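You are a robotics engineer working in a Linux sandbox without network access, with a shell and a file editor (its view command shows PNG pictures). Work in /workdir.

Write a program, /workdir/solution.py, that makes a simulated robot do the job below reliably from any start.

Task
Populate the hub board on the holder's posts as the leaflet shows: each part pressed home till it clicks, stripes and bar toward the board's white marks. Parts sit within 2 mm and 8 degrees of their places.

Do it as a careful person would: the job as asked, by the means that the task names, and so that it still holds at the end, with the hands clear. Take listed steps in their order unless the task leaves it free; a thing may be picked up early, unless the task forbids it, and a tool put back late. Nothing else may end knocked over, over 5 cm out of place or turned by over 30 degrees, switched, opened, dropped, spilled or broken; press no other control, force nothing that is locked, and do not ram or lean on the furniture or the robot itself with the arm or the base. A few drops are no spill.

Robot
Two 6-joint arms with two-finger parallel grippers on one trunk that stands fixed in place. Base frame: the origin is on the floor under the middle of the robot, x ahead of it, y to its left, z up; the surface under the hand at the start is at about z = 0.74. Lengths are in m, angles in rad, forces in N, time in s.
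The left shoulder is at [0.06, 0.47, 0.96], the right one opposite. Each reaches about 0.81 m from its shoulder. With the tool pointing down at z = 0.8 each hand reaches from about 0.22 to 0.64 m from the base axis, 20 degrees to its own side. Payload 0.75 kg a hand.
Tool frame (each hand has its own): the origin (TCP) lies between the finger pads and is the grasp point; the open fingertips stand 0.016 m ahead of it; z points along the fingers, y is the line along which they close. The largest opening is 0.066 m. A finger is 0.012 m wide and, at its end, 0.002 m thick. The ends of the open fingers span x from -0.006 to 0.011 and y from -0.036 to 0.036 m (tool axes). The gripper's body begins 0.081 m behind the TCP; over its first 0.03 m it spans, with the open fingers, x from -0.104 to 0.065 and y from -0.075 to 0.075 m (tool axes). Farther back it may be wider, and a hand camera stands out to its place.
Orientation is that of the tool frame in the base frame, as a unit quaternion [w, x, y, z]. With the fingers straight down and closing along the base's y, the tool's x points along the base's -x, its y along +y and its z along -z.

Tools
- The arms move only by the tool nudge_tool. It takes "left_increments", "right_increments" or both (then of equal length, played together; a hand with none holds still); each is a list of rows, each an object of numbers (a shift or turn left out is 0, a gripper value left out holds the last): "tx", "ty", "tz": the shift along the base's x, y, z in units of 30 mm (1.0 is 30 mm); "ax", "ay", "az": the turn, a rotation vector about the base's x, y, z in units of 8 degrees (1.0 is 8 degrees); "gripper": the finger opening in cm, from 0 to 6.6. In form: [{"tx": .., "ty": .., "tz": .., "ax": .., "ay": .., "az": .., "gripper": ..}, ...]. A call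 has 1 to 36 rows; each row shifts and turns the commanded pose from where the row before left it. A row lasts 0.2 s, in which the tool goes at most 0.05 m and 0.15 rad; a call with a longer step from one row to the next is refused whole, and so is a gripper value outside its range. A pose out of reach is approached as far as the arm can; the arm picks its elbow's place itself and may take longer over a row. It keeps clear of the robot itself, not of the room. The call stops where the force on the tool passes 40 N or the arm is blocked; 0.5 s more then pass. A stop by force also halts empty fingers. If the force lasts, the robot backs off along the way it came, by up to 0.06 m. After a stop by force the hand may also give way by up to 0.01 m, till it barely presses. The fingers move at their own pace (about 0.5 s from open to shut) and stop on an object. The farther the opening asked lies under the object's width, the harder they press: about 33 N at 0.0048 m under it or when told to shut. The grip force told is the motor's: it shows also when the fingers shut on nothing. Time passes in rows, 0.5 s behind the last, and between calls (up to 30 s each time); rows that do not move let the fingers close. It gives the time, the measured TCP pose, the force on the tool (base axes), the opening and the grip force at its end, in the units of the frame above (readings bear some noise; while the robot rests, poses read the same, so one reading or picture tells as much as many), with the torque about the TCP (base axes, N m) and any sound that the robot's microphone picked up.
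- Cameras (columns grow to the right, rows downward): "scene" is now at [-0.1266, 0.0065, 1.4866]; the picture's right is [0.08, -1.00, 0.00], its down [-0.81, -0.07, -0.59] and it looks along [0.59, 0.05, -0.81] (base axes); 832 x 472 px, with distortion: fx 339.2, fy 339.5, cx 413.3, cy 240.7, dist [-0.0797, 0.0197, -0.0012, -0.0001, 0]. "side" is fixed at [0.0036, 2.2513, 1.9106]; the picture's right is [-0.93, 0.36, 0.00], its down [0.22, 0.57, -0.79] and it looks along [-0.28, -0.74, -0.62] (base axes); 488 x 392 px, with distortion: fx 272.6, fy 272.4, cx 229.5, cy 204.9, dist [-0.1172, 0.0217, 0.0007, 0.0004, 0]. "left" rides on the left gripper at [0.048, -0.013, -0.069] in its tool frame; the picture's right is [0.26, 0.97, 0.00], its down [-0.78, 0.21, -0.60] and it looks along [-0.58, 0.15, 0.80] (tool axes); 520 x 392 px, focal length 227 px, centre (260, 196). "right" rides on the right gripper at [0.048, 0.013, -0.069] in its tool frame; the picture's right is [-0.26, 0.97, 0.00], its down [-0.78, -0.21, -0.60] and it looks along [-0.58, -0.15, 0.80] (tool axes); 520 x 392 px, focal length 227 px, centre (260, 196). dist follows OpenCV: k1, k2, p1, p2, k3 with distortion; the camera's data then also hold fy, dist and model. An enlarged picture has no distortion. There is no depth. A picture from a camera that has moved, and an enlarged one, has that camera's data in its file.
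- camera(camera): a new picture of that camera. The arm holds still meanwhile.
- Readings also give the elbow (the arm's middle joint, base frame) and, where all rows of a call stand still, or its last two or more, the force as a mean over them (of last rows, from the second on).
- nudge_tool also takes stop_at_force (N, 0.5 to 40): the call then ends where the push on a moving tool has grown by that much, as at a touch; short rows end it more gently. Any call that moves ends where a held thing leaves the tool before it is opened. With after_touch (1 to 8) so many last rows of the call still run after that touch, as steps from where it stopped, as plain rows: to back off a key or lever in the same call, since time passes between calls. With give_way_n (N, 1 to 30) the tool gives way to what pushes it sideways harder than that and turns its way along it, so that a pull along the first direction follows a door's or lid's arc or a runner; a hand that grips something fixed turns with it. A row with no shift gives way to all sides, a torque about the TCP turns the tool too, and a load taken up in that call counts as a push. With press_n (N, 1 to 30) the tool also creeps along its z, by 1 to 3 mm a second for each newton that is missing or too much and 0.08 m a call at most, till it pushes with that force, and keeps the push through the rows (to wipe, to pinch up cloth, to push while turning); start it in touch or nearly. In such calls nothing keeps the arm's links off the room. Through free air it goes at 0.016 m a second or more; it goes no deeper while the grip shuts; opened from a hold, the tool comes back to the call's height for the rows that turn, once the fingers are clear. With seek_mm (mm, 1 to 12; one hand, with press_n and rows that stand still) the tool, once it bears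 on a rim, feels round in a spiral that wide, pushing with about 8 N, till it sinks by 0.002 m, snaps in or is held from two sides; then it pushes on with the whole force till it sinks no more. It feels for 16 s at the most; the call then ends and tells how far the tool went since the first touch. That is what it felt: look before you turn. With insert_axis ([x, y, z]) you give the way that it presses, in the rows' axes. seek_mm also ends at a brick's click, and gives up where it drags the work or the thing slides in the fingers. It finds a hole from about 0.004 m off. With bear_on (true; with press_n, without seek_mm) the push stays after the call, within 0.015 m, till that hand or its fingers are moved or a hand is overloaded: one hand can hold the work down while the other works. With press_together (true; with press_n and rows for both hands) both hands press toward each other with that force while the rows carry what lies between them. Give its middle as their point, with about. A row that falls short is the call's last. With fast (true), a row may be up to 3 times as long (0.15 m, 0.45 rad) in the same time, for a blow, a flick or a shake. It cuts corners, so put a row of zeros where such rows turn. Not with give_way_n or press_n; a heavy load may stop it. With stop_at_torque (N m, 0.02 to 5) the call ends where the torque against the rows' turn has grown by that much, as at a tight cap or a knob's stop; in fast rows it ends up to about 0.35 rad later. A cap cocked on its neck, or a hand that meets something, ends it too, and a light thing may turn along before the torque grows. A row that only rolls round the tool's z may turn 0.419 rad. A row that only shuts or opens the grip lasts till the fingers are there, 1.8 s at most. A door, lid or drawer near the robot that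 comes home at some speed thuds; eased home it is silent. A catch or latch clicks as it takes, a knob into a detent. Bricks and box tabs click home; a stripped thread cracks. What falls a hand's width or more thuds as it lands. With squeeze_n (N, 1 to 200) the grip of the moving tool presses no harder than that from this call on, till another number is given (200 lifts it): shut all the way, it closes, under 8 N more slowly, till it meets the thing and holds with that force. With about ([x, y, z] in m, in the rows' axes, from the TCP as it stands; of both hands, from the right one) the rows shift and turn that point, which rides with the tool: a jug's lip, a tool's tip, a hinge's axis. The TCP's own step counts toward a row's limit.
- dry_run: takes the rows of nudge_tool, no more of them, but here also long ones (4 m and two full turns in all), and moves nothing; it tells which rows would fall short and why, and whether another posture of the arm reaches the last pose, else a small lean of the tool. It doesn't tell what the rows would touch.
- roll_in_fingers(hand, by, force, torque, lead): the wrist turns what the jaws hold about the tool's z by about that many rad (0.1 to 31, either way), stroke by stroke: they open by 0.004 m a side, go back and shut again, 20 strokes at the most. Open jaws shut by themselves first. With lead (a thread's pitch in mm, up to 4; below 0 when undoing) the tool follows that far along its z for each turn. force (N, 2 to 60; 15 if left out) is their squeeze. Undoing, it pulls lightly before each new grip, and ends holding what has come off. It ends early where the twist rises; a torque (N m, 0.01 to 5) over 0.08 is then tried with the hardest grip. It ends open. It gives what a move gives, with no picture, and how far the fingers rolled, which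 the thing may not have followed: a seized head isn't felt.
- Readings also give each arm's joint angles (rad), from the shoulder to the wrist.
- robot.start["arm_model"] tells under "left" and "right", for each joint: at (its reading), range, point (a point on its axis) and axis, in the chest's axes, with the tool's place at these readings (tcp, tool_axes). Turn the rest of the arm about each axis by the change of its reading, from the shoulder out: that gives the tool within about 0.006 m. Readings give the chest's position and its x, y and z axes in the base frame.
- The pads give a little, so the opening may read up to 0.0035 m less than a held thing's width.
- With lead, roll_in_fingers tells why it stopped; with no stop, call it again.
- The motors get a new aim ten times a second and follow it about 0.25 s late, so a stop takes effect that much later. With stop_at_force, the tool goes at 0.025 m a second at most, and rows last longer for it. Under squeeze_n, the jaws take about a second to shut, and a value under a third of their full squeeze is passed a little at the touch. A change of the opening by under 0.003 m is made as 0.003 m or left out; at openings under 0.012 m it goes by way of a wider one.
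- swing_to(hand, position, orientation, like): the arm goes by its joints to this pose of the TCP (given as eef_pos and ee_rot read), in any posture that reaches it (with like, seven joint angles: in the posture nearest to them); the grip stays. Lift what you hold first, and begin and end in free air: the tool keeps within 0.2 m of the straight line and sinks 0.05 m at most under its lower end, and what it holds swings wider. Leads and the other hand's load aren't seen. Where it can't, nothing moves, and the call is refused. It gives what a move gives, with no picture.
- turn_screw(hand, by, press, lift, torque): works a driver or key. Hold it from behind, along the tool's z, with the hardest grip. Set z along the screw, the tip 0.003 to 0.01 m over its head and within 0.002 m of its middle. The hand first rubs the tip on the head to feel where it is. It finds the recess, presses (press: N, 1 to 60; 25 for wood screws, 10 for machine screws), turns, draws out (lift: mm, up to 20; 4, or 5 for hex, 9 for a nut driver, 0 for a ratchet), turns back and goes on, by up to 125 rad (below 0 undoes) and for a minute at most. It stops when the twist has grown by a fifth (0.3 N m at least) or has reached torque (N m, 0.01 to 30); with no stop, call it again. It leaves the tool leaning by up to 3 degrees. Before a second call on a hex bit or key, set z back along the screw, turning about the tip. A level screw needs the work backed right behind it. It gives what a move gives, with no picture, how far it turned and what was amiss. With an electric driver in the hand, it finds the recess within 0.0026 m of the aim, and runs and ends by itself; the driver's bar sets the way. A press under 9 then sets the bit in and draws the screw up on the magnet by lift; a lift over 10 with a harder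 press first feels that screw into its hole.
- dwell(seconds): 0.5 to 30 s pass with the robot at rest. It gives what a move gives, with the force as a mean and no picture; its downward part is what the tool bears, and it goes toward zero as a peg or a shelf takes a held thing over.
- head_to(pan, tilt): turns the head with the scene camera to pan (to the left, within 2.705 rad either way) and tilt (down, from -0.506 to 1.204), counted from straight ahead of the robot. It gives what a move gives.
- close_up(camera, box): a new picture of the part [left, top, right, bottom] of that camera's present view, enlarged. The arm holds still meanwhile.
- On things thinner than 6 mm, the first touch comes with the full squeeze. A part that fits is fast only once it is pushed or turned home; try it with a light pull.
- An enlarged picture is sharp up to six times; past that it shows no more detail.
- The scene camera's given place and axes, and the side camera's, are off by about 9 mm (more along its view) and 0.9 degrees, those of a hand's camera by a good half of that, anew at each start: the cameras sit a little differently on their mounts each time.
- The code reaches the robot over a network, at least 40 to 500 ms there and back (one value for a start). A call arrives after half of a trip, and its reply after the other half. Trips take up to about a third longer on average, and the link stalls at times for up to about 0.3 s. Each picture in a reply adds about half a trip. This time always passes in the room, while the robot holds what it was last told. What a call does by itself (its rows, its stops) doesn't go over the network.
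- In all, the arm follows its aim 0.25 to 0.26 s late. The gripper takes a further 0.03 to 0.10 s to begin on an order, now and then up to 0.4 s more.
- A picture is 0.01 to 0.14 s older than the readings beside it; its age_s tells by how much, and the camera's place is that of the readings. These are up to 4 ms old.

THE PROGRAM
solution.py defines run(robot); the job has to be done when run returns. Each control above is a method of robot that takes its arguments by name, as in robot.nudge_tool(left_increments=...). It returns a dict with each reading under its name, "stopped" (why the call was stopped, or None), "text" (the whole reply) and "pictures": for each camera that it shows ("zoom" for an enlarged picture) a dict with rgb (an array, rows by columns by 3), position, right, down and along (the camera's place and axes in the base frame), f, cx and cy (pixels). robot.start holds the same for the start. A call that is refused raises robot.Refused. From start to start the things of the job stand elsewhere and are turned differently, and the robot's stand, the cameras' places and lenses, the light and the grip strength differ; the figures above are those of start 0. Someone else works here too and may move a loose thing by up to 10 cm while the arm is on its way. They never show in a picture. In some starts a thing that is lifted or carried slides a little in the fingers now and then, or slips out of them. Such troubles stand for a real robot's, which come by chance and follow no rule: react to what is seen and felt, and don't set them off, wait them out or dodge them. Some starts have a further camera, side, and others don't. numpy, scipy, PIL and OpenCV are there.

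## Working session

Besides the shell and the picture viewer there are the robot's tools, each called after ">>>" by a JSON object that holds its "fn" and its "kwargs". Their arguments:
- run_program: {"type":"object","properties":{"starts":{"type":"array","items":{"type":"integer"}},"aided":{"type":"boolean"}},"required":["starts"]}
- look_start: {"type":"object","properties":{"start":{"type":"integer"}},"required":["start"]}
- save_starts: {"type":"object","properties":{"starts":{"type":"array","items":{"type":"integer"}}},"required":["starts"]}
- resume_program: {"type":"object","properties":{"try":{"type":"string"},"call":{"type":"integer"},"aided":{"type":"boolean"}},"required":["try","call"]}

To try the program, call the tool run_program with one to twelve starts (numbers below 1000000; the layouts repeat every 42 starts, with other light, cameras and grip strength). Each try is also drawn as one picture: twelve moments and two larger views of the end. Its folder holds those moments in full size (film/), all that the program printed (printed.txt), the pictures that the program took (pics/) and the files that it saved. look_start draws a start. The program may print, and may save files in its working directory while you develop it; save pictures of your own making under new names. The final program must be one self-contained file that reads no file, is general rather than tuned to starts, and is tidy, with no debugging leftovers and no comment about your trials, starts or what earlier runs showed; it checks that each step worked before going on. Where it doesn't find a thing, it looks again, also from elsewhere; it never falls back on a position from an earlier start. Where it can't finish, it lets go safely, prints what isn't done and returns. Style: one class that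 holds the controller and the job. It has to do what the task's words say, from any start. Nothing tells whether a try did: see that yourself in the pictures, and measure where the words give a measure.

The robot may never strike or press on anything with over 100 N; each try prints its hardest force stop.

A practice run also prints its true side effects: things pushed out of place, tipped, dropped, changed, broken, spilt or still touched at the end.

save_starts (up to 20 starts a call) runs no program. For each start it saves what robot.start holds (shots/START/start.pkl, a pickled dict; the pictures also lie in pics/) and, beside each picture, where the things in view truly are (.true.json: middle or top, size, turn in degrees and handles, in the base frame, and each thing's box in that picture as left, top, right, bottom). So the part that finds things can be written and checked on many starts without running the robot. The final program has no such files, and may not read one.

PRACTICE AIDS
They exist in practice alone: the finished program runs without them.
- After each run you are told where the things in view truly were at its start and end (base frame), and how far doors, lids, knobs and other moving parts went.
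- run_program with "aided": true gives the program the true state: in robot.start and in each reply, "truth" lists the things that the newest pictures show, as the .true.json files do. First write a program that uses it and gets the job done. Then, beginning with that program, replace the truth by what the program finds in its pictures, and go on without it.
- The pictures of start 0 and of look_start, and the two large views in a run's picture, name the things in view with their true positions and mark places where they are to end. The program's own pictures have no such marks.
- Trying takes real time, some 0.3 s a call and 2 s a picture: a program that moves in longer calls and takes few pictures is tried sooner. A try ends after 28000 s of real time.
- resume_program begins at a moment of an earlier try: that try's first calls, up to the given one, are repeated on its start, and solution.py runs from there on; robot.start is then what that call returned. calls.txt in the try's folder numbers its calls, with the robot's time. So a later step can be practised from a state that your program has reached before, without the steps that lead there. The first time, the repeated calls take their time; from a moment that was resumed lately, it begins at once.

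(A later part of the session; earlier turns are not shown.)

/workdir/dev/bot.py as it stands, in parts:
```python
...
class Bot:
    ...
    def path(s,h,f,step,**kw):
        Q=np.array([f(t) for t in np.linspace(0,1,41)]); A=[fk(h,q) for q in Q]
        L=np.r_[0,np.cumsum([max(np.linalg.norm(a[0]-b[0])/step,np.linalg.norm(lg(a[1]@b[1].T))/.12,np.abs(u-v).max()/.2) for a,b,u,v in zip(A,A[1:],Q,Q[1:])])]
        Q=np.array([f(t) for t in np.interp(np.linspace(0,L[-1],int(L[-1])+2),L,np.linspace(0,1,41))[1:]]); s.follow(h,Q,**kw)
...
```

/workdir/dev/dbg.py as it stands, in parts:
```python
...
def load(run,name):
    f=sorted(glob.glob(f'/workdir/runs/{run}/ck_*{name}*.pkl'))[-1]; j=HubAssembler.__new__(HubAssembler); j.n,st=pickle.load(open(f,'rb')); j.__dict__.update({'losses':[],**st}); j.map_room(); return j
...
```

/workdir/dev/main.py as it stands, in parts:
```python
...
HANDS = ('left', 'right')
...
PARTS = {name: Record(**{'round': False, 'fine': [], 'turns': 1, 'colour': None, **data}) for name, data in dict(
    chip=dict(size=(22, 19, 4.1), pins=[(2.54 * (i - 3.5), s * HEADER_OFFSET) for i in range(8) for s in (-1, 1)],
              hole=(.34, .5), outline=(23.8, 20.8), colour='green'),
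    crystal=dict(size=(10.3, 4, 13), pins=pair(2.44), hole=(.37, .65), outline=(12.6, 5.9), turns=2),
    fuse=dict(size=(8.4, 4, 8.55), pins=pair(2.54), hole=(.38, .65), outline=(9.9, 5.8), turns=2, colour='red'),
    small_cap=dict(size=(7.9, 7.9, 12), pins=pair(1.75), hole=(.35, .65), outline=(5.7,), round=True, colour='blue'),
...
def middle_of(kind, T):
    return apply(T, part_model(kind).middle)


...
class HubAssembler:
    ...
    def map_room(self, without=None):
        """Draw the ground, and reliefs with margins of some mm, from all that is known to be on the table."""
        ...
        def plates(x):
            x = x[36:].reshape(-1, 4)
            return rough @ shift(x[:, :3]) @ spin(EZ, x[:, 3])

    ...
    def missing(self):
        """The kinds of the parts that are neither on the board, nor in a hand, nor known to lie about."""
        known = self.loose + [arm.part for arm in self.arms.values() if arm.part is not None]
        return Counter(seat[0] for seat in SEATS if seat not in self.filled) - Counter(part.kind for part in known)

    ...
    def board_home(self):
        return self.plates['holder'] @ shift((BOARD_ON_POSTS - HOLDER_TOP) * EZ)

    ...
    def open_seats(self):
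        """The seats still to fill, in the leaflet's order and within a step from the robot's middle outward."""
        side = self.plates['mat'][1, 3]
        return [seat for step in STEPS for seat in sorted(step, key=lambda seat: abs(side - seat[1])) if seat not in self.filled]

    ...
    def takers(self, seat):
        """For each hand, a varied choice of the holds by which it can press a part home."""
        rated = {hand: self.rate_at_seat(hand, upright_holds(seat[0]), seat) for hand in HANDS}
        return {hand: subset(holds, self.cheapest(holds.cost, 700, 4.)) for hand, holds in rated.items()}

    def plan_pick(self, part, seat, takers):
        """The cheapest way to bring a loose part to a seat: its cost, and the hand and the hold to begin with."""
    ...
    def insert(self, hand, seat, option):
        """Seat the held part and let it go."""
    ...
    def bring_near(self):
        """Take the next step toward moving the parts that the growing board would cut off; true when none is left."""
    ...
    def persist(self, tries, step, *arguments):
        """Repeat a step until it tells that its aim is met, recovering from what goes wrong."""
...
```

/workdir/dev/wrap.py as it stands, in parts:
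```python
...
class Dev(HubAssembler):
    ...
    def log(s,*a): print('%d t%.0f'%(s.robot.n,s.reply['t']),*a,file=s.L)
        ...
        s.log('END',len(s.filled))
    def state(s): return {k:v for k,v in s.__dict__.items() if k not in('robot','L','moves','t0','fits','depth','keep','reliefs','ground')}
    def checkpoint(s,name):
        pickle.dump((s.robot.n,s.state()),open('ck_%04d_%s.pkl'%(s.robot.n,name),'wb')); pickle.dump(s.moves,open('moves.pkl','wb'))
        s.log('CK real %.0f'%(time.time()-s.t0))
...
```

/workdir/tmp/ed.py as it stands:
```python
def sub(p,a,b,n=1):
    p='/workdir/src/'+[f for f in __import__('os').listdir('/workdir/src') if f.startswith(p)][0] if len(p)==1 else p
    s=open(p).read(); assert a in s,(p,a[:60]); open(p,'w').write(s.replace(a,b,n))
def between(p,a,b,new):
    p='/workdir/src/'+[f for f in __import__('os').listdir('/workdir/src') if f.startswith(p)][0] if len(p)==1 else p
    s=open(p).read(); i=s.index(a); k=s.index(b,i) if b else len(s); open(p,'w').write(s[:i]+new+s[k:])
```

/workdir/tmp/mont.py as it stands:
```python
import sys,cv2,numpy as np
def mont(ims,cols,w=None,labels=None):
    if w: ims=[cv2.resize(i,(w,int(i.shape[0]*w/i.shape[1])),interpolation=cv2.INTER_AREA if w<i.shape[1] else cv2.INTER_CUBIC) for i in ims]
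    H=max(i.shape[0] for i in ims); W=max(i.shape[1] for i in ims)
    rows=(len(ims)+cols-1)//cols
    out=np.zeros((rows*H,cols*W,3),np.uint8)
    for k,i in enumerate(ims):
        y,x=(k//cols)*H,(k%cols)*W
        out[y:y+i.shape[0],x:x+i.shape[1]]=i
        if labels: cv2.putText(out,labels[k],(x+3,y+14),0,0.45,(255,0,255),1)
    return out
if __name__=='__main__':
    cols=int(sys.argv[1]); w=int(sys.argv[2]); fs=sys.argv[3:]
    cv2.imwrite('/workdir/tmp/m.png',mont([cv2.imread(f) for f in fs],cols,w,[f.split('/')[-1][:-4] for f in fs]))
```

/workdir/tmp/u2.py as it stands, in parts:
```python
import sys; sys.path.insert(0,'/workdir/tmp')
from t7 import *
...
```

```bash
cd /workdir; cat > tmp/u6.py <<'E'
import sys,resource; sys.path.insert(0,'/workdir/dev')
from dbg import *
for run in ('039_start2','039_start31','039_start7'):
    j=load(run,'survey'); j.pick_up=lambda p: print('  pick',p.part.kind,middle_of(p.part.kind,p.part.pose),p.cost,p.hand,p.rough)
    t=time.time(); print(run,j.bring_near(),time.time()-t); 
    j.plates['board']=j.board_home()
    for seat in j.open_seats():
        t=time.time(); j.map_room(); tk=j.takers(seat); P=[j.plan_pick(p,seat,tk) for p in j.loose if p.kind==seat[0]]
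        if P:
            p=min(P,key=lambda p:p.cost); print('  ',seat,'takers',['%.1f'%tk[h].cost.min(initial=99) for h in HANDS],'cost %.1f'%p.cost,p.cost<99 and (p.hand,p.rough,'own %.1f hz %.2f'%(p.pick.cost,p.pick.hold[2,2])),'%.1fs'%(time.time()-t))
            j.loose=[q for q in j.loose if q is not getattr(p,'part',None)]
        j.filled+=(seat,)
print(resource.getrusage(0).ru_maxrss/1e3)
E
python3 tmp/u6.py
```

```text
  pick crystal [563.72   3.87 752.  ] 18.966724139327663 left True
039_start2 None 5.171579599380493
   ('chip', 0, 40) takers ['2.5', '99.0'] cost 10.8 ('right', False, 'own 0.8 hz -0.94') 0.3s
   ('crystal', 0, 16) takers ['0.8', '99.0'] cost 21.1 ('right', True, 'own 11.1 hz -0.35') 0.5s
   ('fuse', 42, -23) takers ['0.6', '1.3'] cost 10.0 ('right', False, 'own 4.2 hz -0.00') 2.1s
   ('fuse', 14, -23) takers ['0.6', '2.5'] cost 12.2 ('right', False, 'own 2.2 hz -0.00') 1.1s
   ('fuse', -14, -23) takers ['0.5', '4.2'] cost 21.9 ('left', True, 'own 11.9 hz -0.37') 0.4s
   ('small_cap', 42, -4) takers ['1.0', '1.4'] cost 7.5 ('right', False, 'own 5.8 hz -0.77') 1.8s
   ('small_cap', 14, -4) takers ['0.9', '2.4'] cost 9.2 ('right', False, 'own 3.0 hz -0.00') 1.3s
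   ('small_cap', -14, -4) takers ['0.8', '3.7'] cost 11.5 ('left', False, 'own 1.5 hz -0.00') 0.4s
   ('small_cap', -42, -4) takers ['0.8', '8.2'] cost 15.8 ('left', True, 'own 5.8 hz -0.00') 0.3s
   ('coil', 30, 17) takers ['0.7', '1.4'] cost 6.3 ('right', False, 'own 1.6 hz 0.34') 1.2s
   ('large_cap', -30, 17) takers ['0.4', '4.7'] cost 10.6 ('left', False, 'own 0.6 hz -0.00') 0.2s
   ('jack', 37, 41) takers ['0.5', '6.3'] cost 4.8 ('right', False, 'own 0.9 hz 0.17') 1.4s
   ('host', -37, 41) takers ['0.2', '99.0'] cost 10.4 ('left', False, 'own 0.4 hz -0.17') 0.4s
   ('usb', 42, -42) takers ['0.2', '0.6'] cost 4.9 ('right', False, 'own 1.1 hz -0.00') 3.9s
   ('usb', 14, -42) takers ['0.2', '1.1'] cost 5.5 ('right', False, 'own 1.8 hz 0.17') 2.1s
   ('usb', -14, -42) takers ['0.2', '2.4'] cost 6.3 ('right', False, 'own 1.8 hz -0.34') 0.8s
   ('usb', -42, -42) takers ['0.2', '7.9'] cost 17.6 ('left', True, 'own 7.6 hz -0.07') 0.4s
039_start31 True 2.590933322906494
   ('chip', 0, 40) takers ['2.7', '99.0'] cost 11.4 ('right', False, 'own 1.4 hz -0.77') 0.2s
   ('crystal', 0, 16) takers ['1.2', '99.0'] cost 12.1 ('left', False, 'own 2.1 hz -0.00') 0.2s
   ('fuse', 42, -23) takers ['1.1', '3.4'] cost 10.1 ('right', False, 'own 4.2 hz -0.00') 2.2s
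   ('fuse', 14, -23) takers ['0.9', '99.0'] cost 12.5 ('left', False, 'own 2.5 hz -0.00') 1.2s
   ('fuse', -14, -23) takers ['0.8', '99.0'] cost 15.7 ('left', False, 'own 5.7 hz -0.50') 0.5s
   ('fuse', -42, -23) takers ['0.6', '99.0'] cost 16.4 ('left', True, 'own 6.4 hz 0.00') 0.5s
   ('small_cap', 42, -4) takers ['1.0', '2.8'] cost 11.5 ('left', False, 'own 1.5 hz -0.00') 0.5s
   ('small_cap', 14, -4) takers ['1.0', '4.3'] cost 11.5 ('left', False, 'own 1.5 hz -0.00') 0.4s
   ('small_cap', -14, -4) takers ['1.0', '8.2'] cost 12.0 ('left', False, 'own 2.0 hz -0.00') 0.3s
   ('small_cap', -42, -4) takers ['0.9', '99.0'] cost 17.6 ('right', True, 'own 7.6 hz -0.06') 0.2s
   ('coil', 30, 17) takers ['1.0', '3.3'] cost 9.3 ('right', False, 'own 2.9 hz -0.00') 0.6s
   ('large_cap', -30, 17) takers ['0.5', '99.0'] cost 13.3 ('left', True, 'own 3.3 hz -0.00') 0.3s
   ('jack', 37, 41) takers ['1.2', '99.0'] cost 10.3 ('left', False, 'own 0.3 hz -0.00') 0.1s
   ('host', -37, 41) takers ['0.6', '99.0'] cost 6.3 ('right', False, 'own 1.5 hz -0.50') 0.3s
   ('usb', 42, -42) takers ['0.4', '1.7'] cost 5.0 ('right', False, 'own 1.1 hz -0.00') 1.4s
   ('usb', 14, -42) takers ['0.3', '3.5'] cost 8.5 ('left', False, 'own 1.3 hz -0.00') 0.2s
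039_start7 True 3.3126425743103027
   ('chip', 0, 40) takers ['99.0', '2.5'] cost 4.8 ('right', False, 'own 2.9 hz -0.98') 0.3s
   ('fuse', -42, -23) takers ['1.4', '0.6'] cost 6.3 ('right', False, 'own 5.2 hz -0.77') 3.5s
   ('fuse', -14, -23) takers ['2.7', '0.5'] cost 11.6 ('right', False, 'own 4.2 hz -0.00') 2.3s
   ('fuse', 14, -23) takers ['4.9', '0.5'] cost 12.0 ('right', False, 'own 2.0 hz -0.00') 1.0s
   ('fuse', 42, -23) takers ['99.0', '0.5'] cost 13.8 ('left', False, 'own 9.0 hz -0.00') 0.8s
   ('small_cap', -42, -4) takers ['1.6', '0.9'] cost 7.5 ('right', False, 'own 6.3 hz -0.77') 2.0s
   ('small_cap', -14, -4) takers ['2.9', '0.9'] cost 11.1 ('right', False, 'own 2.5 hz -0.00') 1.1s
   ('small_cap', 14, -4) takers ['4.5', '0.8'] cost 11.5 ('right', False, 'own 1.5 hz -0.00') 0.4s
   ('small_cap', 42, -4) takers ['9.5', '0.8'] cost 11.7 ('right', False, 'own 1.7 hz -0.00') 0.2s
   ('large_cap', -30, 17) takers ['1.3', '0.5'] cost 14.2 ('right', True, 'own 4.2 hz 0.08') 0.3s
   ('coil', 30, 17) takers ['7.2', '0.6'] cost 0.7 ('right', False, 'own 0.7 hz -1.00') 0.5s
   ('host', -37, 41) takers ['8.7', '0.6'] cost 13.6 ('left', True, 'own 3.6 hz 0.00') 0.6s
   ('jack', 37, 41) takers ['99.0', '0.2'] cost 14.2 ('right', True, 'own 4.2 hz -0.00') 0.4s
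   ('usb', -42, -42) takers ['0.6', '0.2'] cost 4.9 ('left', False, 'own 1.1 hz -0.00') 2.1s
   ('usb', -14, -42) takers ['1.4', '0.2'] cost 6.0 ('right', False, 'own 1.5 hz -0.00') 0.5s
   ('usb', 14, -42) takers ['2.7', '0.2'] cost 8.3 ('right', False, 'own 1.9 hz -0.00') 0.3s
301.748
```

```bash
cd /workdir; cat > solution.py <<'E'
import sys; sys.path.insert(0,'/workdir/dev')
from wrap import *
def run(robot):
    Dev(robot).explore()
E
python3 - <<'E'
import sys; sys.path.insert(0,'/workdir/tmp')
from ed import *
w='/workdir/dev/wrap.py'
sub(w,"    def state(s):","""    def attempt(s,n,step,*a):
        try: s.persist(n,step,*a); return True
        except RuntimeError as e: s.log('GIVE UP',step.__name__,a,e)
        except Exception: s.log(traceback.format_exc()); s.checkpoint('err'); print('CRASH')
    def explore(s,first=0,limit=3900,seats=None,tries=14):
        import shutil; shutil.copy('/workdir/dev/main.py','main_used.txt')
        for n,step,*a in ((4,s.calibrate),(4,s.survey,set(PARTS),.17),(12,s.bring_near),(14,s.mount_board),(4,s.survey,set(PARTS),.12),(12,s.bring_near))[first:]:
            s.log('STAGE',step.__name__,dict(s.missing()))
            if not s.attempt(n,step,*a) and step!=s.bring_near: return
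        for seat in s.open_seats()[:seats]:
            if s.reply['t']>limit: break
            s.log('STAGE',seat,dict(s.missing()))
            if not s.attempt(tries,s.advance,seat): s.attempt(4,s.stand_clear)
        s.attempt(4,s.stand_clear); s.log('END',len(s.filled)); print('filled',len(s.filled))
    def state(s):""")
E
```

```text
(no output)
```

>>> {"fn": "run_program", "kwargs": {"starts": [0,7,2,31,24,33,10,11], "aided": true}}

```text
start 0: the program ran to its end; ended at 3986 s after 1712 calls; force stops 0; side effects: none; picture: runs/040_start0/film.png
truly, at the start (base frame, m): large hub board middle [0.516, 0.145, 0.769], turned -90.0 degrees; upright usb socket middle [0.322, 0.211, 0.753], turned -118.0 degrees; small capacitor middle [0.329, -0.122, 0.754], turned 101.0 degrees; square usb socket middle [0.297, 0.115, 0.755], turned -147.0 degrees; box fuse middle [0.344, 0.031, 0.752], turned -138.0 degrees; small capacitor middle [0.536, -0.104, 0.754], turned -45.0 degrees; large capacitor middle [0.326, -0.052, 0.756], turned 38.0 degrees; upright usb socket middle [0.32, -0.006, 0.753], turned 173.0 degrees; tall crystal middle [0.322, -0.084, 0.752], turned -12.0 degrees; small capacitor middle [0.308, 0.068, 0.754], turned 59.0 degrees; upright usb socket middle [0.477, -0.134, 0.753], turned -34.0 degrees; power jack middle [0.358, 0.077, 0.755], turned 143.0 degrees; chip module middle [0.259, -0.167, 0.746], turned 103.0 degrees; small capacitor middle [0.52, -0.248, 0.744], turned -148.0 degrees; box fuse middle [0.441, 0.141, 0.752], turned -164.0 degrees; choke coil middle [0.549, -0.161, 0.756], turned 37.0 degrees
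truly, at the end (base frame, m): large hub board middle [0.46, -0.008, 0.772], turned -90.0 degrees; upright usb socket middle [0.323, 0.212, 0.753], turned -118.0 degrees; square usb socket middle [0.298, 0.115, 0.755], turned -147.0 degrees; small capacitor middle [0.537, -0.103, 0.754], turned -45.0 degrees; large capacitor middle [0.326, -0.052, 0.756], turned 36.0 degrees; upright usb socket middle [0.321, -0.005, 0.753], turned 173.0 degrees; tall crystal middle [0.476, -0.008, 0.774], turned 88.0 degrees; upright usb socket middle [0.478, -0.133, 0.753], turned -34.0 degrees; power jack middle [0.359, 0.078, 0.755], turned 152.0 degrees; chip module middle [0.388, 0.111, 0.764], turned -48.0 degrees; small capacitor middle [0.456, 0.006, 0.773], turned -86.0 degrees; box fuse middle [0.438, 0.035, 0.772], turned 87.0 degrees; choke coil middle [0.477, -0.038, 0.774], turned 88.0 degrees; upright usb socket middle [0.286, -0.234, 0.747], turned -9.0 degrees; teal t-shirt middle [0.618, -0.579, 0.786], its own corners (two of the hem, then the upper outer ends) [[0.519, -0.536, 0.742], [0.551, -0.555, 0.741], [0.521, -0.619, 0.77], [0.521, -0.604, 0.744]], the middle of its top edge [0.676, -0.6, 0.818], 12% lying open; yellow towel middle [0.661, 0.381, 0.762], its own corners [[0.713, 0.492, 0.747], [0.617, 0.48, 0.741], [0.6, 0.423, 0.749], [0.739, 0.289, 0.741]], 20% lying open
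filled 8

start 7: the program ran to its end; ended at 4030 s after 1767 calls; force stops 0; side effects: none; picture: runs/040_start7/film.png
truly, at the start (base frame, m): large hub board middle [0.516, 0.045, 0.769], turned -90.0 degrees; upright usb socket middle [0.281, 0.069, 0.751], turned -3.0 degrees; small capacitor middle [0.34, -0.108, 0.754], turned -57.0 degrees; square usb socket middle [0.274, 0.046, 0.746], turned -96.0 degrees; box fuse middle [0.299, -0.115, 0.752], turned 26.0 degrees; small capacitor middle [0.324, -0.143, 0.754], turned 14.0 degrees; large capacitor middle [0.586, -0.115, 0.756], turned 6.0 degrees; upright usb socket middle [0.44, 0.09, 0.753], turned -77.0 degrees; small capacitor middle [0.359, -0.147, 0.754], turned -61.0 degrees; upright usb socket middle [0.487, -0.252, 0.753], turned -70.0 degrees; box fuse middle [0.485, -0.377, 0.742], turned -174.0 degrees; power jack middle [0.568, -0.07, 0.755], turned 105.0 degrees; chip module middle [0.325, -0.23, 0.756], turned -34.0 degrees; small capacitor middle [0.321, -0.381, 0.744], turned -4.0 degrees; box fuse middle [0.332, -0.066, 0.752], turned -117.0 degrees; choke coil middle [0.443, -0.255, 0.763], turned -90.0 degrees
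truly, at the end (base frame, m): large hub board middle [0.47, -0.102, 0.772], turned -91.0 degrees; upright usb socket middle [0.429, -0.059, 0.774], turned -91.0 degrees; small capacitor middle [0.465, -0.144, 0.773], turned -91.0 degrees; box fuse middle [0.446, -0.143, 0.772], turned 91.0 degrees; square usb socket middle [0.511, -0.065, 0.775], turned -91.0 degrees; box fuse middle [0.447, -0.087, 0.772], turned 90.0 degrees; small capacitor middle [0.467, -0.06, 0.773], turned -88.0 degrees; large capacitor middle [0.487, -0.072, 0.777], turned -92.0 degrees; upright usb socket middle [0.428, -0.087, 0.774], turned -90.0 degrees; tall crystal middle [0.604, -0.036, 0.742], turned -9.0 degrees; small capacitor middle [0.466, -0.088, 0.773], turned -91.0 degrees; upright usb socket middle [0.428, -0.115, 0.774], turned -91.0 degrees; box fuse middle [0.448, -0.059, 0.772], turned 88.0 degrees; power jack middle [0.511, -0.139, 0.774], turned -88.0 degrees; chip module middle [0.51, -0.102, 0.778], turned -90.0 degrees; small capacitor middle [0.321, -0.381, 0.744], turned -4.0 degrees
filled 16

start 2: the program ran to its end; ended at 928 s after 332 calls; force stops 1, the hardest at 40 N; side effects: hb board is still touched; hb chip0 is still touched; picture: runs/040_start2/film.png
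truly, at the start (base frame, m): large hub board middle [0.516, 0.245, 0.769], turned -90.0 degrees; upright usb socket middle [0.602, 0.165, 0.743], turned -169.0 degrees; small capacitor middle [0.269, 0.226, 0.744], turned -47.0 degrees; square usb socket middle [0.311, 0.313, 0.755], turned 44.0 degrees; small capacitor middle [0.348, 0.119, 0.754], turned -154.0 degrees; large capacitor middle [0.369, 0.049, 0.756], turned -17.0 degrees; upright usb socket middle [0.301, 0.031, 0.753], turned 170.0 degrees; tall crystal middle [0.562, -0.001, 0.752], turned -72.0 degrees; small capacitor middle [0.322, 0.184, 0.754], turned 164.0 degrees; upright usb socket middle [0.304, -0.057, 0.753], turned -113.0 degrees; box fuse middle [0.322, -0.148, 0.742], turned -69.0 degrees; power jack middle [0.33, 0.016, 0.755], turned -23.0 degrees; chip module middle [0.484, -0.088, 0.756], turned 95.0 degrees; small capacitor middle [0.398, -0.142, 0.744], turned -173.0 degrees; box fuse middle [0.331, -0.012, 0.752], turned -69.0 degrees; choke coil middle [0.492, -0.046, 0.756], turned 124.0 degrees
truly, at the end (base frame, m): large hub board middle [0.469, 0.099, 0.797], turned -89.0 degrees; small capacitor middle [0.269, 0.226, 0.744], turned -47.0 degrees; square usb socket middle [0.311, 0.313, 0.755], turned 44.0 degrees; box fuse middle [0.626, 0.1, 0.742], turned -63.0 degrees; small capacitor middle [0.348, 0.118, 0.754], turned -65.0 degrees; large capacitor middle [0.314, 0.066, 0.756], turned -117.0 degrees; upright usb socket middle [0.301, 0.031, 0.753], turned 170.0 degrees; tall crystal middle [0.369, -0.074, 0.76], turned -23.0 degrees; small capacitor middle [0.322, 0.185, 0.754], turned 87.0 degrees; upright usb socket middle [0.304, -0.057, 0.753],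 turned -112.0 degrees; power jack middle [0.33, 0.016, 0.755], turned -28.0 degrees; chip module middle [0.509, 0.099, 0.802], turned -89.0 degrees; upright usb socket middle [0.55, -0.093, 0.753], turned -55.0 degrees; board holder middle [0.47, 0.097, 0.761], turned -89.0 degrees; hub kit board middle [0.441, 0.095, 0.752], turned -90.0 degrees; hub board leaflet middle [0.772, 0.101, 0.873], turned -100.0 degrees
CRASH
CRASH
CRASH
CRASH
CRASH
CRASH
CRASH
CRASH
CRASH
CRASH
CRASH
CRASH
CRASH
CRASH
CRASH
CRASH
CRASH
CRASH
CRASH
CRASH
CRASH
CRASH
CRASH
CRASH
CRASH
CRASH
CRASH
CRASH
CRASH
CRASH
CRASH
CRASH
CRASH
CRASH
CRASH
filled 1

start 31: the program ran to its end; ended at 4077 s after 1825 calls; force stops 0; side effects: none; picture: runs/040_start31/film.png
truly, at the start (base frame, m): large hub board middle [0.566, 0.245, 0.769], turned -90.0 degrees; upright usb socket middle [0.414, 0.157, 0.753], turned 66.0 degrees; small capacitor middle [0.39, 0.175, 0.754], turned 11.0 degrees; box fuse middle [0.391, 0.045, 0.752], turned -15.0 degrees; square usb socket middle [0.529, -0.005, 0.755], turned -54.0 degrees; box fuse middle [0.33, 0.214, 0.742], turned 146.0 degrees; small capacitor middle [0.432, 0.1, 0.754], turned -2.0 degrees; large capacitor middle [0.434, 0.179, 0.756], turned 5.0 degrees; upright usb socket middle [0.652, 0.257, 0.743], turned 30.0 degrees; tall crystal middle [0.492, 0.234, 0.752], turned 135.0 degrees; small capacitor middle [0.351, 0.168, 0.754], turned 146.0 degrees; upright usb socket middle [0.349, -0.037, 0.753], turned 89.0 degrees; box fuse middle [0.334, -0.129, 0.742], turned 90.0 degrees; power jack middle [0.383, 0.077, 0.755], turned 152.0 degrees; chip module middle [0.519, -0.04, 0.756], turned 86.0 degrees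; small capacitor middle [0.555, -0.133, 0.744], turned -109.0 degrees
truly, at the end (base frame, m): large hub board middle [0.518, 0.097, 0.772], turned -90.0 degrees; upright usb socket middle [0.476, 0.111, 0.774], turned -89.0 degrees; small capacitor middle [0.514, 0.111, 0.773], turned -91.0 degrees; box fuse middle [0.495, 0.139, 0.772], turned 91.0 degrees; square usb socket middle [0.559, 0.134, 0.775], turned -91.0 degrees; box fuse middle [0.33, 0.214, 0.742], turned 146.0 degrees; small capacitor middle [0.514, 0.083, 0.773], turned -90.0 degrees; large capacitor middle [0.535, 0.127, 0.777], turned -92.0 degrees; upright usb socket middle [0.476, 0.139, 0.774], turned -90.0 degrees; tall crystal middle [0.534, 0.097, 0.774], turned -91.0 degrees; small capacitor middle [0.514, 0.055, 0.773], turned -91.0 degrees; upright usb socket middle [0.476, 0.083, 0.774], turned -90.0 degrees; power jack middle [0.559, 0.06, 0.774], turned -90.0 degrees; chip module middle [0.558, 0.097, 0.778], turned -90.0 degrees; small capacitor middle [0.365, 0.008, 0.754], turned -92.0 degrees; choke coil middle [0.535, 0.067, 0.774], turned 90.0 degrees
filled 15

start 24: the program ran to its end; ended at 855 s after 405 calls; force stops 1, the hardest at 40 N; side effects: hb board is still touched; hb chip0 is still touched; picture: runs/040_start24/film.png
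truly, at the start (base frame, m): large hub board middle [0.566, 0.145, 0.769], turned -90.0 degrees; upright usb socket middle [0.352, 0.047, 0.753], turned 180.0 degrees; small capacitor middle [0.423, 0.065, 0.754], turned 26.0 degrees; square usb socket middle [0.387, -0.008, 0.755], turned -17.0 degrees; box fuse middle [0.332, -0.035, 0.742], turned -62.0 degrees; small capacitor middle [0.329, 0.145, 0.748], turned 179.0 degrees; large capacitor middle [0.651, 0.191, 0.746], turned -70.0 degrees; upright usb socket middle [0.33, 0.009, 0.746], turned -43.0 degrees; tall crystal middle [0.616, -0.006, 0.752], turned -137.0 degrees; small capacitor middle [0.355, -0.041, 0.754], turned -15.0 degrees; upright usb socket middle [0.61, -0.141, 0.753], turned 56.0 degrees; box fuse middle [0.38, -0.214, 0.752], turned 126.0 degrees; power jack middle [0.534, -0.103, 0.755], turned 11.0 degrees; chip module middle [0.375, -0.162, 0.756], turned -54.0 degrees; small capacitor middle [0.339, -0.253, 0.744], turned -156.0 degrees; box fuse middle [0.35, -0.093, 0.752], turned -159.0 degrees
truly, at the end (base frame, m): large hub board middle [0.507, 0.002, 0.795], turned -91.0 degrees; upright usb socket middle [0.352, 0.047, 0.753], turned 180.0 degrees; small capacitor middle [0.422, 0.065, 0.754], turned 26.0 degrees; box fuse middle [0.42, 0.182, 0.76], turned 36.0 degrees; square usb socket middle [0.387, -0.008, 0.755], turned -17.0 degrees; box fuse middle [0.332, -0.035, 0.742], turned -62.0 degrees; small capacitor middle [0.329, 0.145, 0.748], turned 179.0 degrees; large capacitor middle [0.651, 0.191, 0.746], turned -70.0 degrees; upright usb socket middle [0.329, 0.009, 0.743], turned -41.0 degrees; tall crystal middle [0.616, -0.006, 0.752], turned -137.0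 degrees; small capacitor middle [0.355, -0.041, 0.754], turned -15.0 degrees; upright usb socket middle [0.61, -0.141, 0.753], turned 56.0 degrees; power jack middle [0.562, -0.165, 0.755], turned 11.0 degrees; chip module middle [0.547, 0.001, 0.8], turned -91.0 degrees; small capacitor middle [0.339, -0.253, 0.744], turned -156.0 degrees; box fuse middle [0.35, -0.093, 0.752], turned -159.0 degrees
CRASH
CRASH
CRASH
CRASH
CRASH
CRASH
CRASH
CRASH
CRASH
CRASH
CRASH
CRASH
CRASH
CRASH
CRASH
CRASH
CRASH
CRASH
CRASH
CRASH
CRASH
CRASH
CRASH
CRASH
CRASH
CRASH
CRASH
CRASH
CRASH
CRASH
CRASH
CRASH
CRASH
CRASH
CRASH
filled 1

start 33: the program ran to its end; ended at 4214 s after 1787 calls; force stops 1, the hardest at 40 N; side effects: none; picture: runs/040_start33/film.png
truly, at the start (base frame, m): large hub board middle [0.566, 0.195, 0.769], turned -90.0 degrees; upright usb socket middle [0.352, 0.261, 0.753], turned -67.0 degrees; box fuse middle [0.423, 0.041, 0.752], turned 146.0 degrees; square usb socket middle [0.399, 0.001, 0.755], turned -85.0 degrees; box fuse middle [0.484, 0.183, 0.752], turned -23.0 degrees; small capacitor middle [0.372, -0.059, 0.754], turned -10.0 degrees; large capacitor middle [0.357, 0.004, 0.756], turned 47.0 degrees; upright usb socket middle [0.398, 0.121, 0.753], turned 160.0 degrees; tall crystal middle [0.618, 0.019, 0.752], turned 0.0 degrees; small capacitor middle [0.355, 0.174, 0.754], turned -47.0 degrees; upright usb socket middle [0.366, -0.115, 0.753], turned 133.0 degrees; box fuse middle [0.439, -0.212, 0.742], turned 140.0 degrees; power jack middle [0.667, 0.076, 0.745], turned -146.0 degrees; chip module middle [0.451, -0.105, 0.758], turned -90.0 degrees; small capacitor middle [0.514, -0.166, 0.754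], turned -117.0 degrees; box fuse middle [0.325, 0.062, 0.744], turned -2.0 degrees
truly, at the end (base frame, m): large hub board middle [0.508, 0.107, 0.772], turned -83.0 degrees; upright usb socket middle [0.352, 0.261, 0.753], turned -67.0 degrees; box fuse middle [0.423, 0.041, 0.752], turned 146.0 degrees; square usb socket middle [0.399, 0.001, 0.755], turned -85.0 degrees; small capacitor middle [0.406, 0.076, 0.754], turned 111.0 degrees; large capacitor middle [0.357, 0.004, 0.756], turned 47.0 degrees; upright usb socket middle [0.398, 0.121, 0.753], turned 160.0 degrees; tall crystal middle [0.524, 0.109, 0.772], turned -81.0 degrees; small capacitor middle [0.355, 0.174, 0.754], turned -47.0 degrees; upright usb socket middle [0.366, -0.115, 0.753], turned 133.0 degrees; box fuse middle [0.366, 0.079, 0.752], turned 69.0 degrees; power jack middle [0.667, 0.076, 0.745], turned -146.0 degrees; chip module middle [0.548, 0.112, 0.772], turned -82.0 degrees; box fuse middle [0.491, 0.062, 0.771], turned -84.0 degrees; choke coil middle [0.375, -0.063, 0.756], turned 64.0 degrees; upright usb socket middle [0.606, -0.184, 0.743], turned -180.0 degrees
filled 4

start 10: the program ran to its end; ended at 3955 s after 1773 calls; force stops 0; side effects: none; picture: runs/040_start10/film.png
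truly, at the start (base frame, m): large hub board middle [0.566, 0.195, 0.769], turned -90.0 degrees; upright usb socket middle [0.493, 0.209, 0.753], turned 102.0 degrees; small capacitor middle [0.405, 0.026, 0.754], turned -174.0 degrees; square usb socket middle [0.313, 0.051, 0.745], turned 173.0 degrees; large capacitor middle [0.669, 0.205, 0.746], turned -7.0 degrees; upright usb socket middle [0.321, 0.206, 0.743], turned 78.0 degrees; tall crystal middle [0.343, 0.151, 0.752], turned 116.0 degrees; upright usb socket middle [0.317, -0.059, 0.743], turned -170.0 degrees; power jack middle [0.692, 0.126, 0.745], turned 133.0 degrees; chip module middle [0.576, -0.132, 0.756], turned 134.0 degrees; small capacitor middle [0.572, -0.207, 0.744], turned 145.0 degrees; box fuse middle [0.382, 0.001, 0.752], turned -139.0 degrees; choke coil middle [0.529, -0.133, 0.756], turned 148.0 degrees; upright usb socket middle [0.434, -0.233, 0.743], turned 153.0 degrees; hub kit board middle [0.491, 0.045, 0.752], turned -90.0 degrees; board holder middle [0.521, 0.045, 0.761], turned -90.0 degrees
truly, at the end (base frame, m): large hub board middle [0.518, 0.045, 0.772], turned -89.0 degrees; upright usb socket middle [0.475, 0.086, 0.774], turned -89.0 degrees; small capacitor middle [0.513, 0.059, 0.773], turned -91.0 degrees; square usb socket middle [0.558, 0.082, 0.775], turned -88.0 degrees; large capacitor middle [0.534, 0.075, 0.777], turned -92.0 degrees; upright usb socket middle [0.475, 0.058, 0.774], turned -90.0 degrees; tall crystal middle [0.534, 0.045, 0.774], turned -90.0 degrees; upright usb socket middle [0.476, 0.002, 0.774], turned -89.0 degrees; power jack middle [0.559, 0.008, 0.774], turned -89.0 degrees; chip module middle [0.558, 0.045, 0.778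], turned -90.0 degrees; small capacitor middle [0.514, 0.031, 0.773], turned -90.0 degrees; box fuse middle [0.494, 0.086, 0.772], turned -89.0 degrees; choke coil middle [0.385, 0.07, 0.756], turned -79.0 degrees; upright usb socket middle [0.476, 0.03, 0.774], turned -89.0 degrees; hub kit board middle [0.491, 0.045, 0.752], turned -90.0 degrees
filled 16

start 11: the program ran to its end; ended at 3983 s after 1692 calls; force stops 1, the hardest at 40 N; side effects: hb fuse1 on the floor; picture: runs/040_start11/film.png
truly, at the start (base frame, m): large hub board middle [0.566, 0.195, 0.769], turned -90.0 degrees; upright usb socket middle [0.351, 0.233, 0.753], turned 93.0 degrees; box fuse middle [0.4, 0.014, 0.752], turned 34.0 degrees; square usb socket middle [0.64, 0.244, 0.755], turned -90.0 degrees; box fuse middle [0.329, 0.149, 0.742], turned 86.0 degrees; small capacitor middle [0.49, 0.242, 0.754], turned -30.0 degrees; large capacitor middle [0.422, 0.041, 0.756], turned -137.0 degrees; upright usb socket middle [0.427, 0.083, 0.753], turned 95.0 degrees; tall crystal middle [0.368, 0.093, 0.752], turned -156.0 degrees; small capacitor middle [0.351, 0.149, 0.754], turned -52.0 degrees; upright usb socket middle [0.559, -0.084, 0.753], turned -4.0 degrees; box fuse middle [0.33, -0.198, 0.742], turned 118.0 degrees; power jack middle [0.332, 0.178, 0.745], turned -73.0 degrees; chip module middle [0.595, -0.095, 0.756], turned -97.0 degrees; box fuse middle [0.335, 0.062, 0.742], turned -32.0 degrees; choke coil middle [0.562, -0.127, 0.756], turned -18.0 degrees
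truly, at the end (base frame, m): large hub board middle [0.528, 0.057, 0.769], turned -91.0 degrees; upright usb socket middle [0.351, 0.233, 0.753], turned 93.0 degrees; box fuse middle [0.4, 0.014, 0.752], turned 34.0 degrees; square usb socket middle [0.64, 0.244, 0.755], turned -90.0 degrees; box fuse middle [0.527, -0.408, 0.002], turned 115.0 degrees; small capacitor middle [0.49, 0.243, 0.754], turned 38.0 degrees; large capacitor middle [0.422, 0.041, 0.756], turned -53.0 degrees; upright usb socket middle [0.427, 0.083, 0.753], turned 95.0 degrees; tall crystal middle [0.544, 0.056, 0.772], turned 90.0 degrees; small capacitor middle [0.352, 0.149, 0.754], turned 7.0 degrees; upright usb socket middle [0.559, -0.084, 0.753], turned -4.0 degrees; power jack middle [0.332, 0.178, 0.745], turned -73.0 degrees; chip module middle [0.567, 0.055, 0.777], turned -90.0 degrees; small capacitor middle [0.381, 0.069, 0.754], turned 117.0 degrees; box fuse middle [0.335, 0.062, 0.742], turned -32.0 degrees; choke coil middle [0.562, -0.126, 0.756], turned 71.0 degrees
filled 3
```

```bash
cd /workdir; for s in 0 7 31 10 33 11; do echo "== $s $(grep 'CK real' runs/040_start$s/log.txt | tail -1)"; grep -E "STAGE|GIVE UP|END" runs/040_start$s/log.txt | cut -c1-110 | awk '{printf "%s | ", $0} END {print ""}' | sed 's/STAGE //g' | cut -c1-1500; grep TROUBLE runs/040_start$s/log.txt | cut -d' ' -f4- | cut -c1-70 | sort | uniq -c | sort -rn; done
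```

```text
== 0 1712 t3986 CK real 4698
0 t0 calibrate {'chip': 1, 'crystal': 1, 'fuse': 4, 'small_cap': 4, 'coil': 1, 'large_cap': 1, 'jack': 1 | 69 t184 survey {'chip': 1, 'crystal': 1, 'fuse': 4, 'small_cap': 4, 'coil': 1, 'large_cap': 1, 'jack': 1 | 146 t390 bring_near {} | 146 t390 mount_board {} | 174 t455 survey {} | 174 t455 bring_near {} | 174 t455 ('chip', 0, 40) {} | 409 t1043 GIVE UP advance (('chip', 0, 40),) the board is not where it was | 423 t1098 ('crystal', 0, 16) {} | 615 t1553 ('fuse', -14, -23) {} | 644 t1618 ('fuse', 14, -23) {} | 694 t1726 ('fuse', -42, -23) {} | 742 t1837 ('fuse', 42, -23) {} | 813 t2027 ('small_cap', -14, -4) {} | 863 t2129 ('small_cap', 14, -4) {} | 1246 t3059 GIVE UP advance (('small_cap', 14, -4),) a place cannot be looked at | 1257 t3091 ('small_cap', -42, -4) {} | 1311 t3211 ('small_cap', 42, -4) {} | 1374 t3325 GIVE UP advance (('small_cap', 42, -4),) the right arm fell short: out of reach | 1384 t3339 GIVE UP stand_clear () the right arm fell short: out of reach | 1384 t3339 ('large_cap', -30, 17) {} | 1424 t3393 GIVE UP advance (('large_cap', -30, 17),) the right arm fell short: out of reach | 1435 t3426 ('coil', 30, 17) {} | 1712 t3986 END 8 | 
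     17 the board is not where it was
      3 the right arm fell short: out of reach
      2 a small_cap is not where it was
      2 a place cannot be looked at
      2 a coil does not go into its holes
      1 the right arm fell short: stopped in row 5 (right hand): the held thin
      1 the held small_cap is not made out
      1 a small_cap does not go into its holes
      1 a small_cap cannot be handed over as it is held
== 7 1767 t4030 CK real 4214
0 t0 calibrate {'chip': 1, 'crystal': 1, 'fuse': 4, 'small_cap': 4, 'coil': 1, 'large_cap': 1, 'jack': 1 | 66 t162 survey {'chip': 1, 'crystal': 1, 'fuse': 4, 'small_cap': 4, 'coil': 1, 'large_cap': 1, 'jack': 1 | 142 t355 bring_near {} | 142 t355 mount_board {} | 218 t530 survey {} | 218 t530 bring_near {} | 218 t530 ('chip', 0, 40) {} | 275 t635 ('crystal', 0, 16) {} | 275 t635 GIVE UP advance (('crystal', 0, 16),) no crystal is within reach | 278 t654 ('fuse', -42, -23) {} | 436 t1048 ('fuse', -14, -23) {} | 484 t1150 ('fuse', 14, -23) {} | 631 t1461 ('fuse', 42, -23) {} | 819 t1886 ('small_cap', -42, -4) {} | 864 t1974 ('small_cap', -14, -4) {} | 944 t2168 ('small_cap', 14, -4) {} | 1159 t2682 GIVE UP advance (('small_cap', 14, -4),) a step took too many tries | 1173 t2735 ('small_cap', 42, -4) {} | 1201 t2791 ('large_cap', -30, 17) {} | 1274 t3003 ('coil', 30, 17) {} | 1369 t3193 ('host', -37, 41) {} | 1432 t3327 ('jack', 37, 41) {} | 1484 t3445 ('usb', -42, -42) {} | 1535 t3547 ('usb', -14, -42) {} | 1587 t3643 ('usb', 14, -42) {} | 1684 t3839 ('usb', 42, -42) {} | 1767 t4030 END 16 | 
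     14 no crystal is within reach
      4 the right fingers missed
      2 a small_cap does not go into its holes
      1 the right hand does not get to its place
      1 the held small_cap is not made out
      1 the board is not where it was
== 31 1825 t4077 CK real 4154
0 t0 calibrate {'chip': 1, 'crystal': 1, 'fuse': 4, 'small_cap': 4, 'coil': 1, 'large_cap': 1, 'jack': 1 | 66 t168 survey {'chip': 1, 'crystal': 1, 'fuse': 4, 'small_cap': 4, 'coil': 1, 'large_cap': 1, 'jack': 1 | 142 t353 bring_near {'usb': 1} | 142 t353 mount_board {'usb': 1} | 175 t431 survey {'usb': 1} | 197 t503 bring_near {} | 197 t503 ('chip', 0, 40) {} | 254 t636 ('crystal', 0, 16) {} | 334 t811 ('fuse', 42, -23) {} | 397 t913 GIVE UP advance (('fuse', 42, -23),) the right arm fell short: out of reach | 407 t926 GIVE UP stand_clear () the right arm fell short: out of reach | 407 t926 ('fuse', 14, -23) {} | 479 t1064 ('fuse', -14, -23) {} | 583 t1309 GIVE UP advance (('fuse', -14, -23),) a step took too many tries | 593 t1351 ('fuse', -42, -23) {} | 619 t1400 ('small_cap', 42, -4) {} | 693 t1586 ('small_cap', 14, -4) {} | 768 t1758 ('small_cap', -14, -4) {} | 848 t1941 ('small_cap', -42, -4) {} | 1161 t2648 GIVE UP advance (('small_cap', -42, -4),) a place cannot be looked at | 1175 t2691 ('coil', 30, 17) {} | 1316 t3009 ('large_cap', -30, 17) {} | 1379 t3155 ('jack', 37, 41) {} | 1493 t3402 ('host', -37, 41) {} | 1570 t3543 ('usb', 42, -42) {} | 1618 t3628 ('usb', 14, -42) {} | 1668 t3724 ('usb', -14, -42) {} | 1744 t3899 ('usb', -42, -42) {} | 1825 t4077 END 15 | 
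      4 the right arm fell short: out of reach
      2 the left hand does not get to its place
      1 a small_cap does not go into its holes
      1 a small_cap cannot be handed over as it is held
      1 a place cannot be looked at
      1 a coil does not go into its holes
== 10 1773 t3955 CK real 3862
0 t0 calibrate {'chip': 1, 'crystal': 1, 'fuse': 4, 'small_cap': 4, 'coil': 1, 'large_cap': 1, 'jack': 1 | 65 t150 survey {'chip': 1, 'crystal': 1, 'fuse': 4, 'small_cap': 4, 'coil': 1, 'large_cap': 1, 'jack': 1 | 161 t414 bring_near {'usb': 1} | 210 t570 mount_board {'usb': 1} | 284 t725 survey {'usb': 1} | 306 t791 bring_near {} | 306 t791 ('chip', 0, 40) {} | 379 t956 ('crystal', 0, 16) {} | 484 t1202 ('fuse', 42, -23) {} | 531 t1298 ('fuse', 14, -23) {} | 599 t1442 ('fuse', -14, -23) {} | 715 t1674 ('fuse', -42, -23) {} | 770 t1783 ('small_cap', 42, -4) {} | 948 t2226 GIVE UP advance (('small_cap', 42, -4),) a small_cap cannot be handed over as it is held | 962 t2275 ('small_cap', 14, -4) {} | 1046 t2433 ('small_cap', -14, -4) {} | 1107 t2557 ('small_cap', -42, -4) {} | 1155 t2647 ('coil', 30, 17) {} | 1242 t2823 GIVE UP advance (('coil', 30, 17),) a place cannot be looked at | 1255 t2860 ('large_cap', -30, 17) {} | 1308 t2984 ('jack', 37, 41) {} | 1388 t3157 ('host', -37, 41) {} | 1485 t3362 ('usb', 42, -42) {} | 1537 t3469 ('usb', 14, -42) {} | 1589 t3572 ('usb', -14, -42) {} | 1663 t3706 ('usb', -42, -42) {} | 1773 t3955 END 16 | 
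     14 a place cannot be looked at
      3 the right hand does not get to its place
      2 the right fingers missed
      2 a small_cap does not go into its holes
      2 a small_cap cannot be handed over as it is held
      1 the left hand does not get to its place
      1 a fuse cannot be handed over as it is held
      1 a crystal cannot be handed over as it is held
== 33 1787 t4214 CK real 4137
0 t0 calibrate {'chip': 1, 'crystal': 1, 'fuse': 4, 'small_cap': 4, 'coil': 1, 'large_cap': 1, 'jack': 1 | 72 t160 survey {'chip': 1, 'crystal': 1, 'fuse': 4, 'small_cap': 4, 'coil': 1, 'large_cap': 1, 'jack': 1 | 170 t483 bring_near {} | 180 t519 mount_board {'crystal': 1} | 266 t693 survey {'crystal': 1} | 280 t731 bring_near {} | 280 t731 ('chip', 0, 40) {} | 331 t866 ('crystal', 0, 16) {} | 395 t1003 ('fuse', 42, -23) {} | 471 t1134 ('fuse', 14, -23) {} | 517 t1213 ('fuse', -14, -23) {} | 699 t1631 GIVE UP advance (('fuse', -14, -23),) the board is not where it was | 714 t1671 ('fuse', -42, -23) {} | 858 t2065 GIVE UP advance (('fuse', -42, -23),) a step took too many tries | 859 t2072 ('small_cap', 42, -4) {} | 1034 t2453 GIVE UP advance (('small_cap', 42, -4),) the board is not where it was | 1048 t2491 ('small_cap', 14, -4) {} | 1219 t2908 GIVE UP advance (('small_cap', 14, -4),) the board is not where it was | 1230 t2940 ('small_cap', -14, -4) {} | 1406 t3323 GIVE UP advance (('small_cap', -14, -4),) the board is not where it was | 1416 t3357 ('small_cap', -42, -4) {} | 1593 t3734 GIVE UP advance (('small_cap', -42, -4),) the board is not where it was | 1603 t3769 ('coil', 30, 17) {} | 1776 t4170 GIVE UP advance (('coil', 30, 17),) the board is not where it was | 1787 t4214 END 4 | 
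     64 the board is not where it was
      1 the left fingers missed
      1 the left arm fell short: stopped in row 2 (left hand): the force on th
      1 a small_cap is not where it was
      1 a small_cap cannot be handed over as it is held
== 11 1692 t3983 CK real 3749
0 t0 calibrate {'chip': 1, 'crystal': 1, 'fuse': 4, 'small_cap': 4, 'coil': 1, 'large_cap': 1, 'jack': 1 | 68 t150 survey {'chip': 1, 'crystal': 1, 'fuse': 4, 'small_cap': 4, 'coil': 1, 'large_cap': 1, 'jack': 1 | 138 t310 bring_near {'host': 1} | 138 t310 mount_board {'host': 1} | 172 t383 survey {'host': 1} | 191 t436 bring_near {} | 191 t436 ('chip', 0, 40) {} | 279 t618 ('crystal', 0, 16) {} | 351 t779 ('fuse', 42, -23) {} | 457 t1031 ('fuse', 14, -23) {} | 637 t1440 GIVE UP advance (('fuse', 14, -23),) the board is not where it was | 640 t1472 ('fuse', -14, -23) {} | 726 t1659 GIVE UP advance (('fuse', -14, -23),) the right arm fell short: out of reach | 739 t1702 ('fuse', -42, -23) {} | 917 t2107 GIVE UP advance (('fuse', -42, -23),) the board is not where it was | 928 t2148 ('small_cap', 42, -4) {} | 1113 t2526 GIVE UP advance (('small_cap', 42, -4),) the board is not where it was | 1123 t2551 ('small_cap', 14, -4) {} | 1300 t2989 GIVE UP advance (('small_cap', 14, -4),) the board is not where it was | 1314 t3036 ('small_cap', -14, -4) {} | 1495 t3508 GIVE UP advance (('small_cap', -14, -4),) the board is not where it was | 1505 t3544 ('small_cap', -42, -4) {} | 1682 t3949 GIVE UP advance (('small_cap', -42, -4),) the board is not where it was | 1692 t3983 END 3 | 
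     70 the board is not where it was
      2 a fuse cannot be handed over as it is held
      1 the right fingers missed
      1 the right arm fell short: stopped in row 2 (right hand): the force on 
      1 the right arm fell short: stopped in row 16 (right hand): the held thi
      1 the right arm fell short: out of reach
      1 the left arm fell short: stopped in row 4 (left hand): the held thing 
      1 a small_cap does not go into its holes
      1 a fuse is not where it was
```

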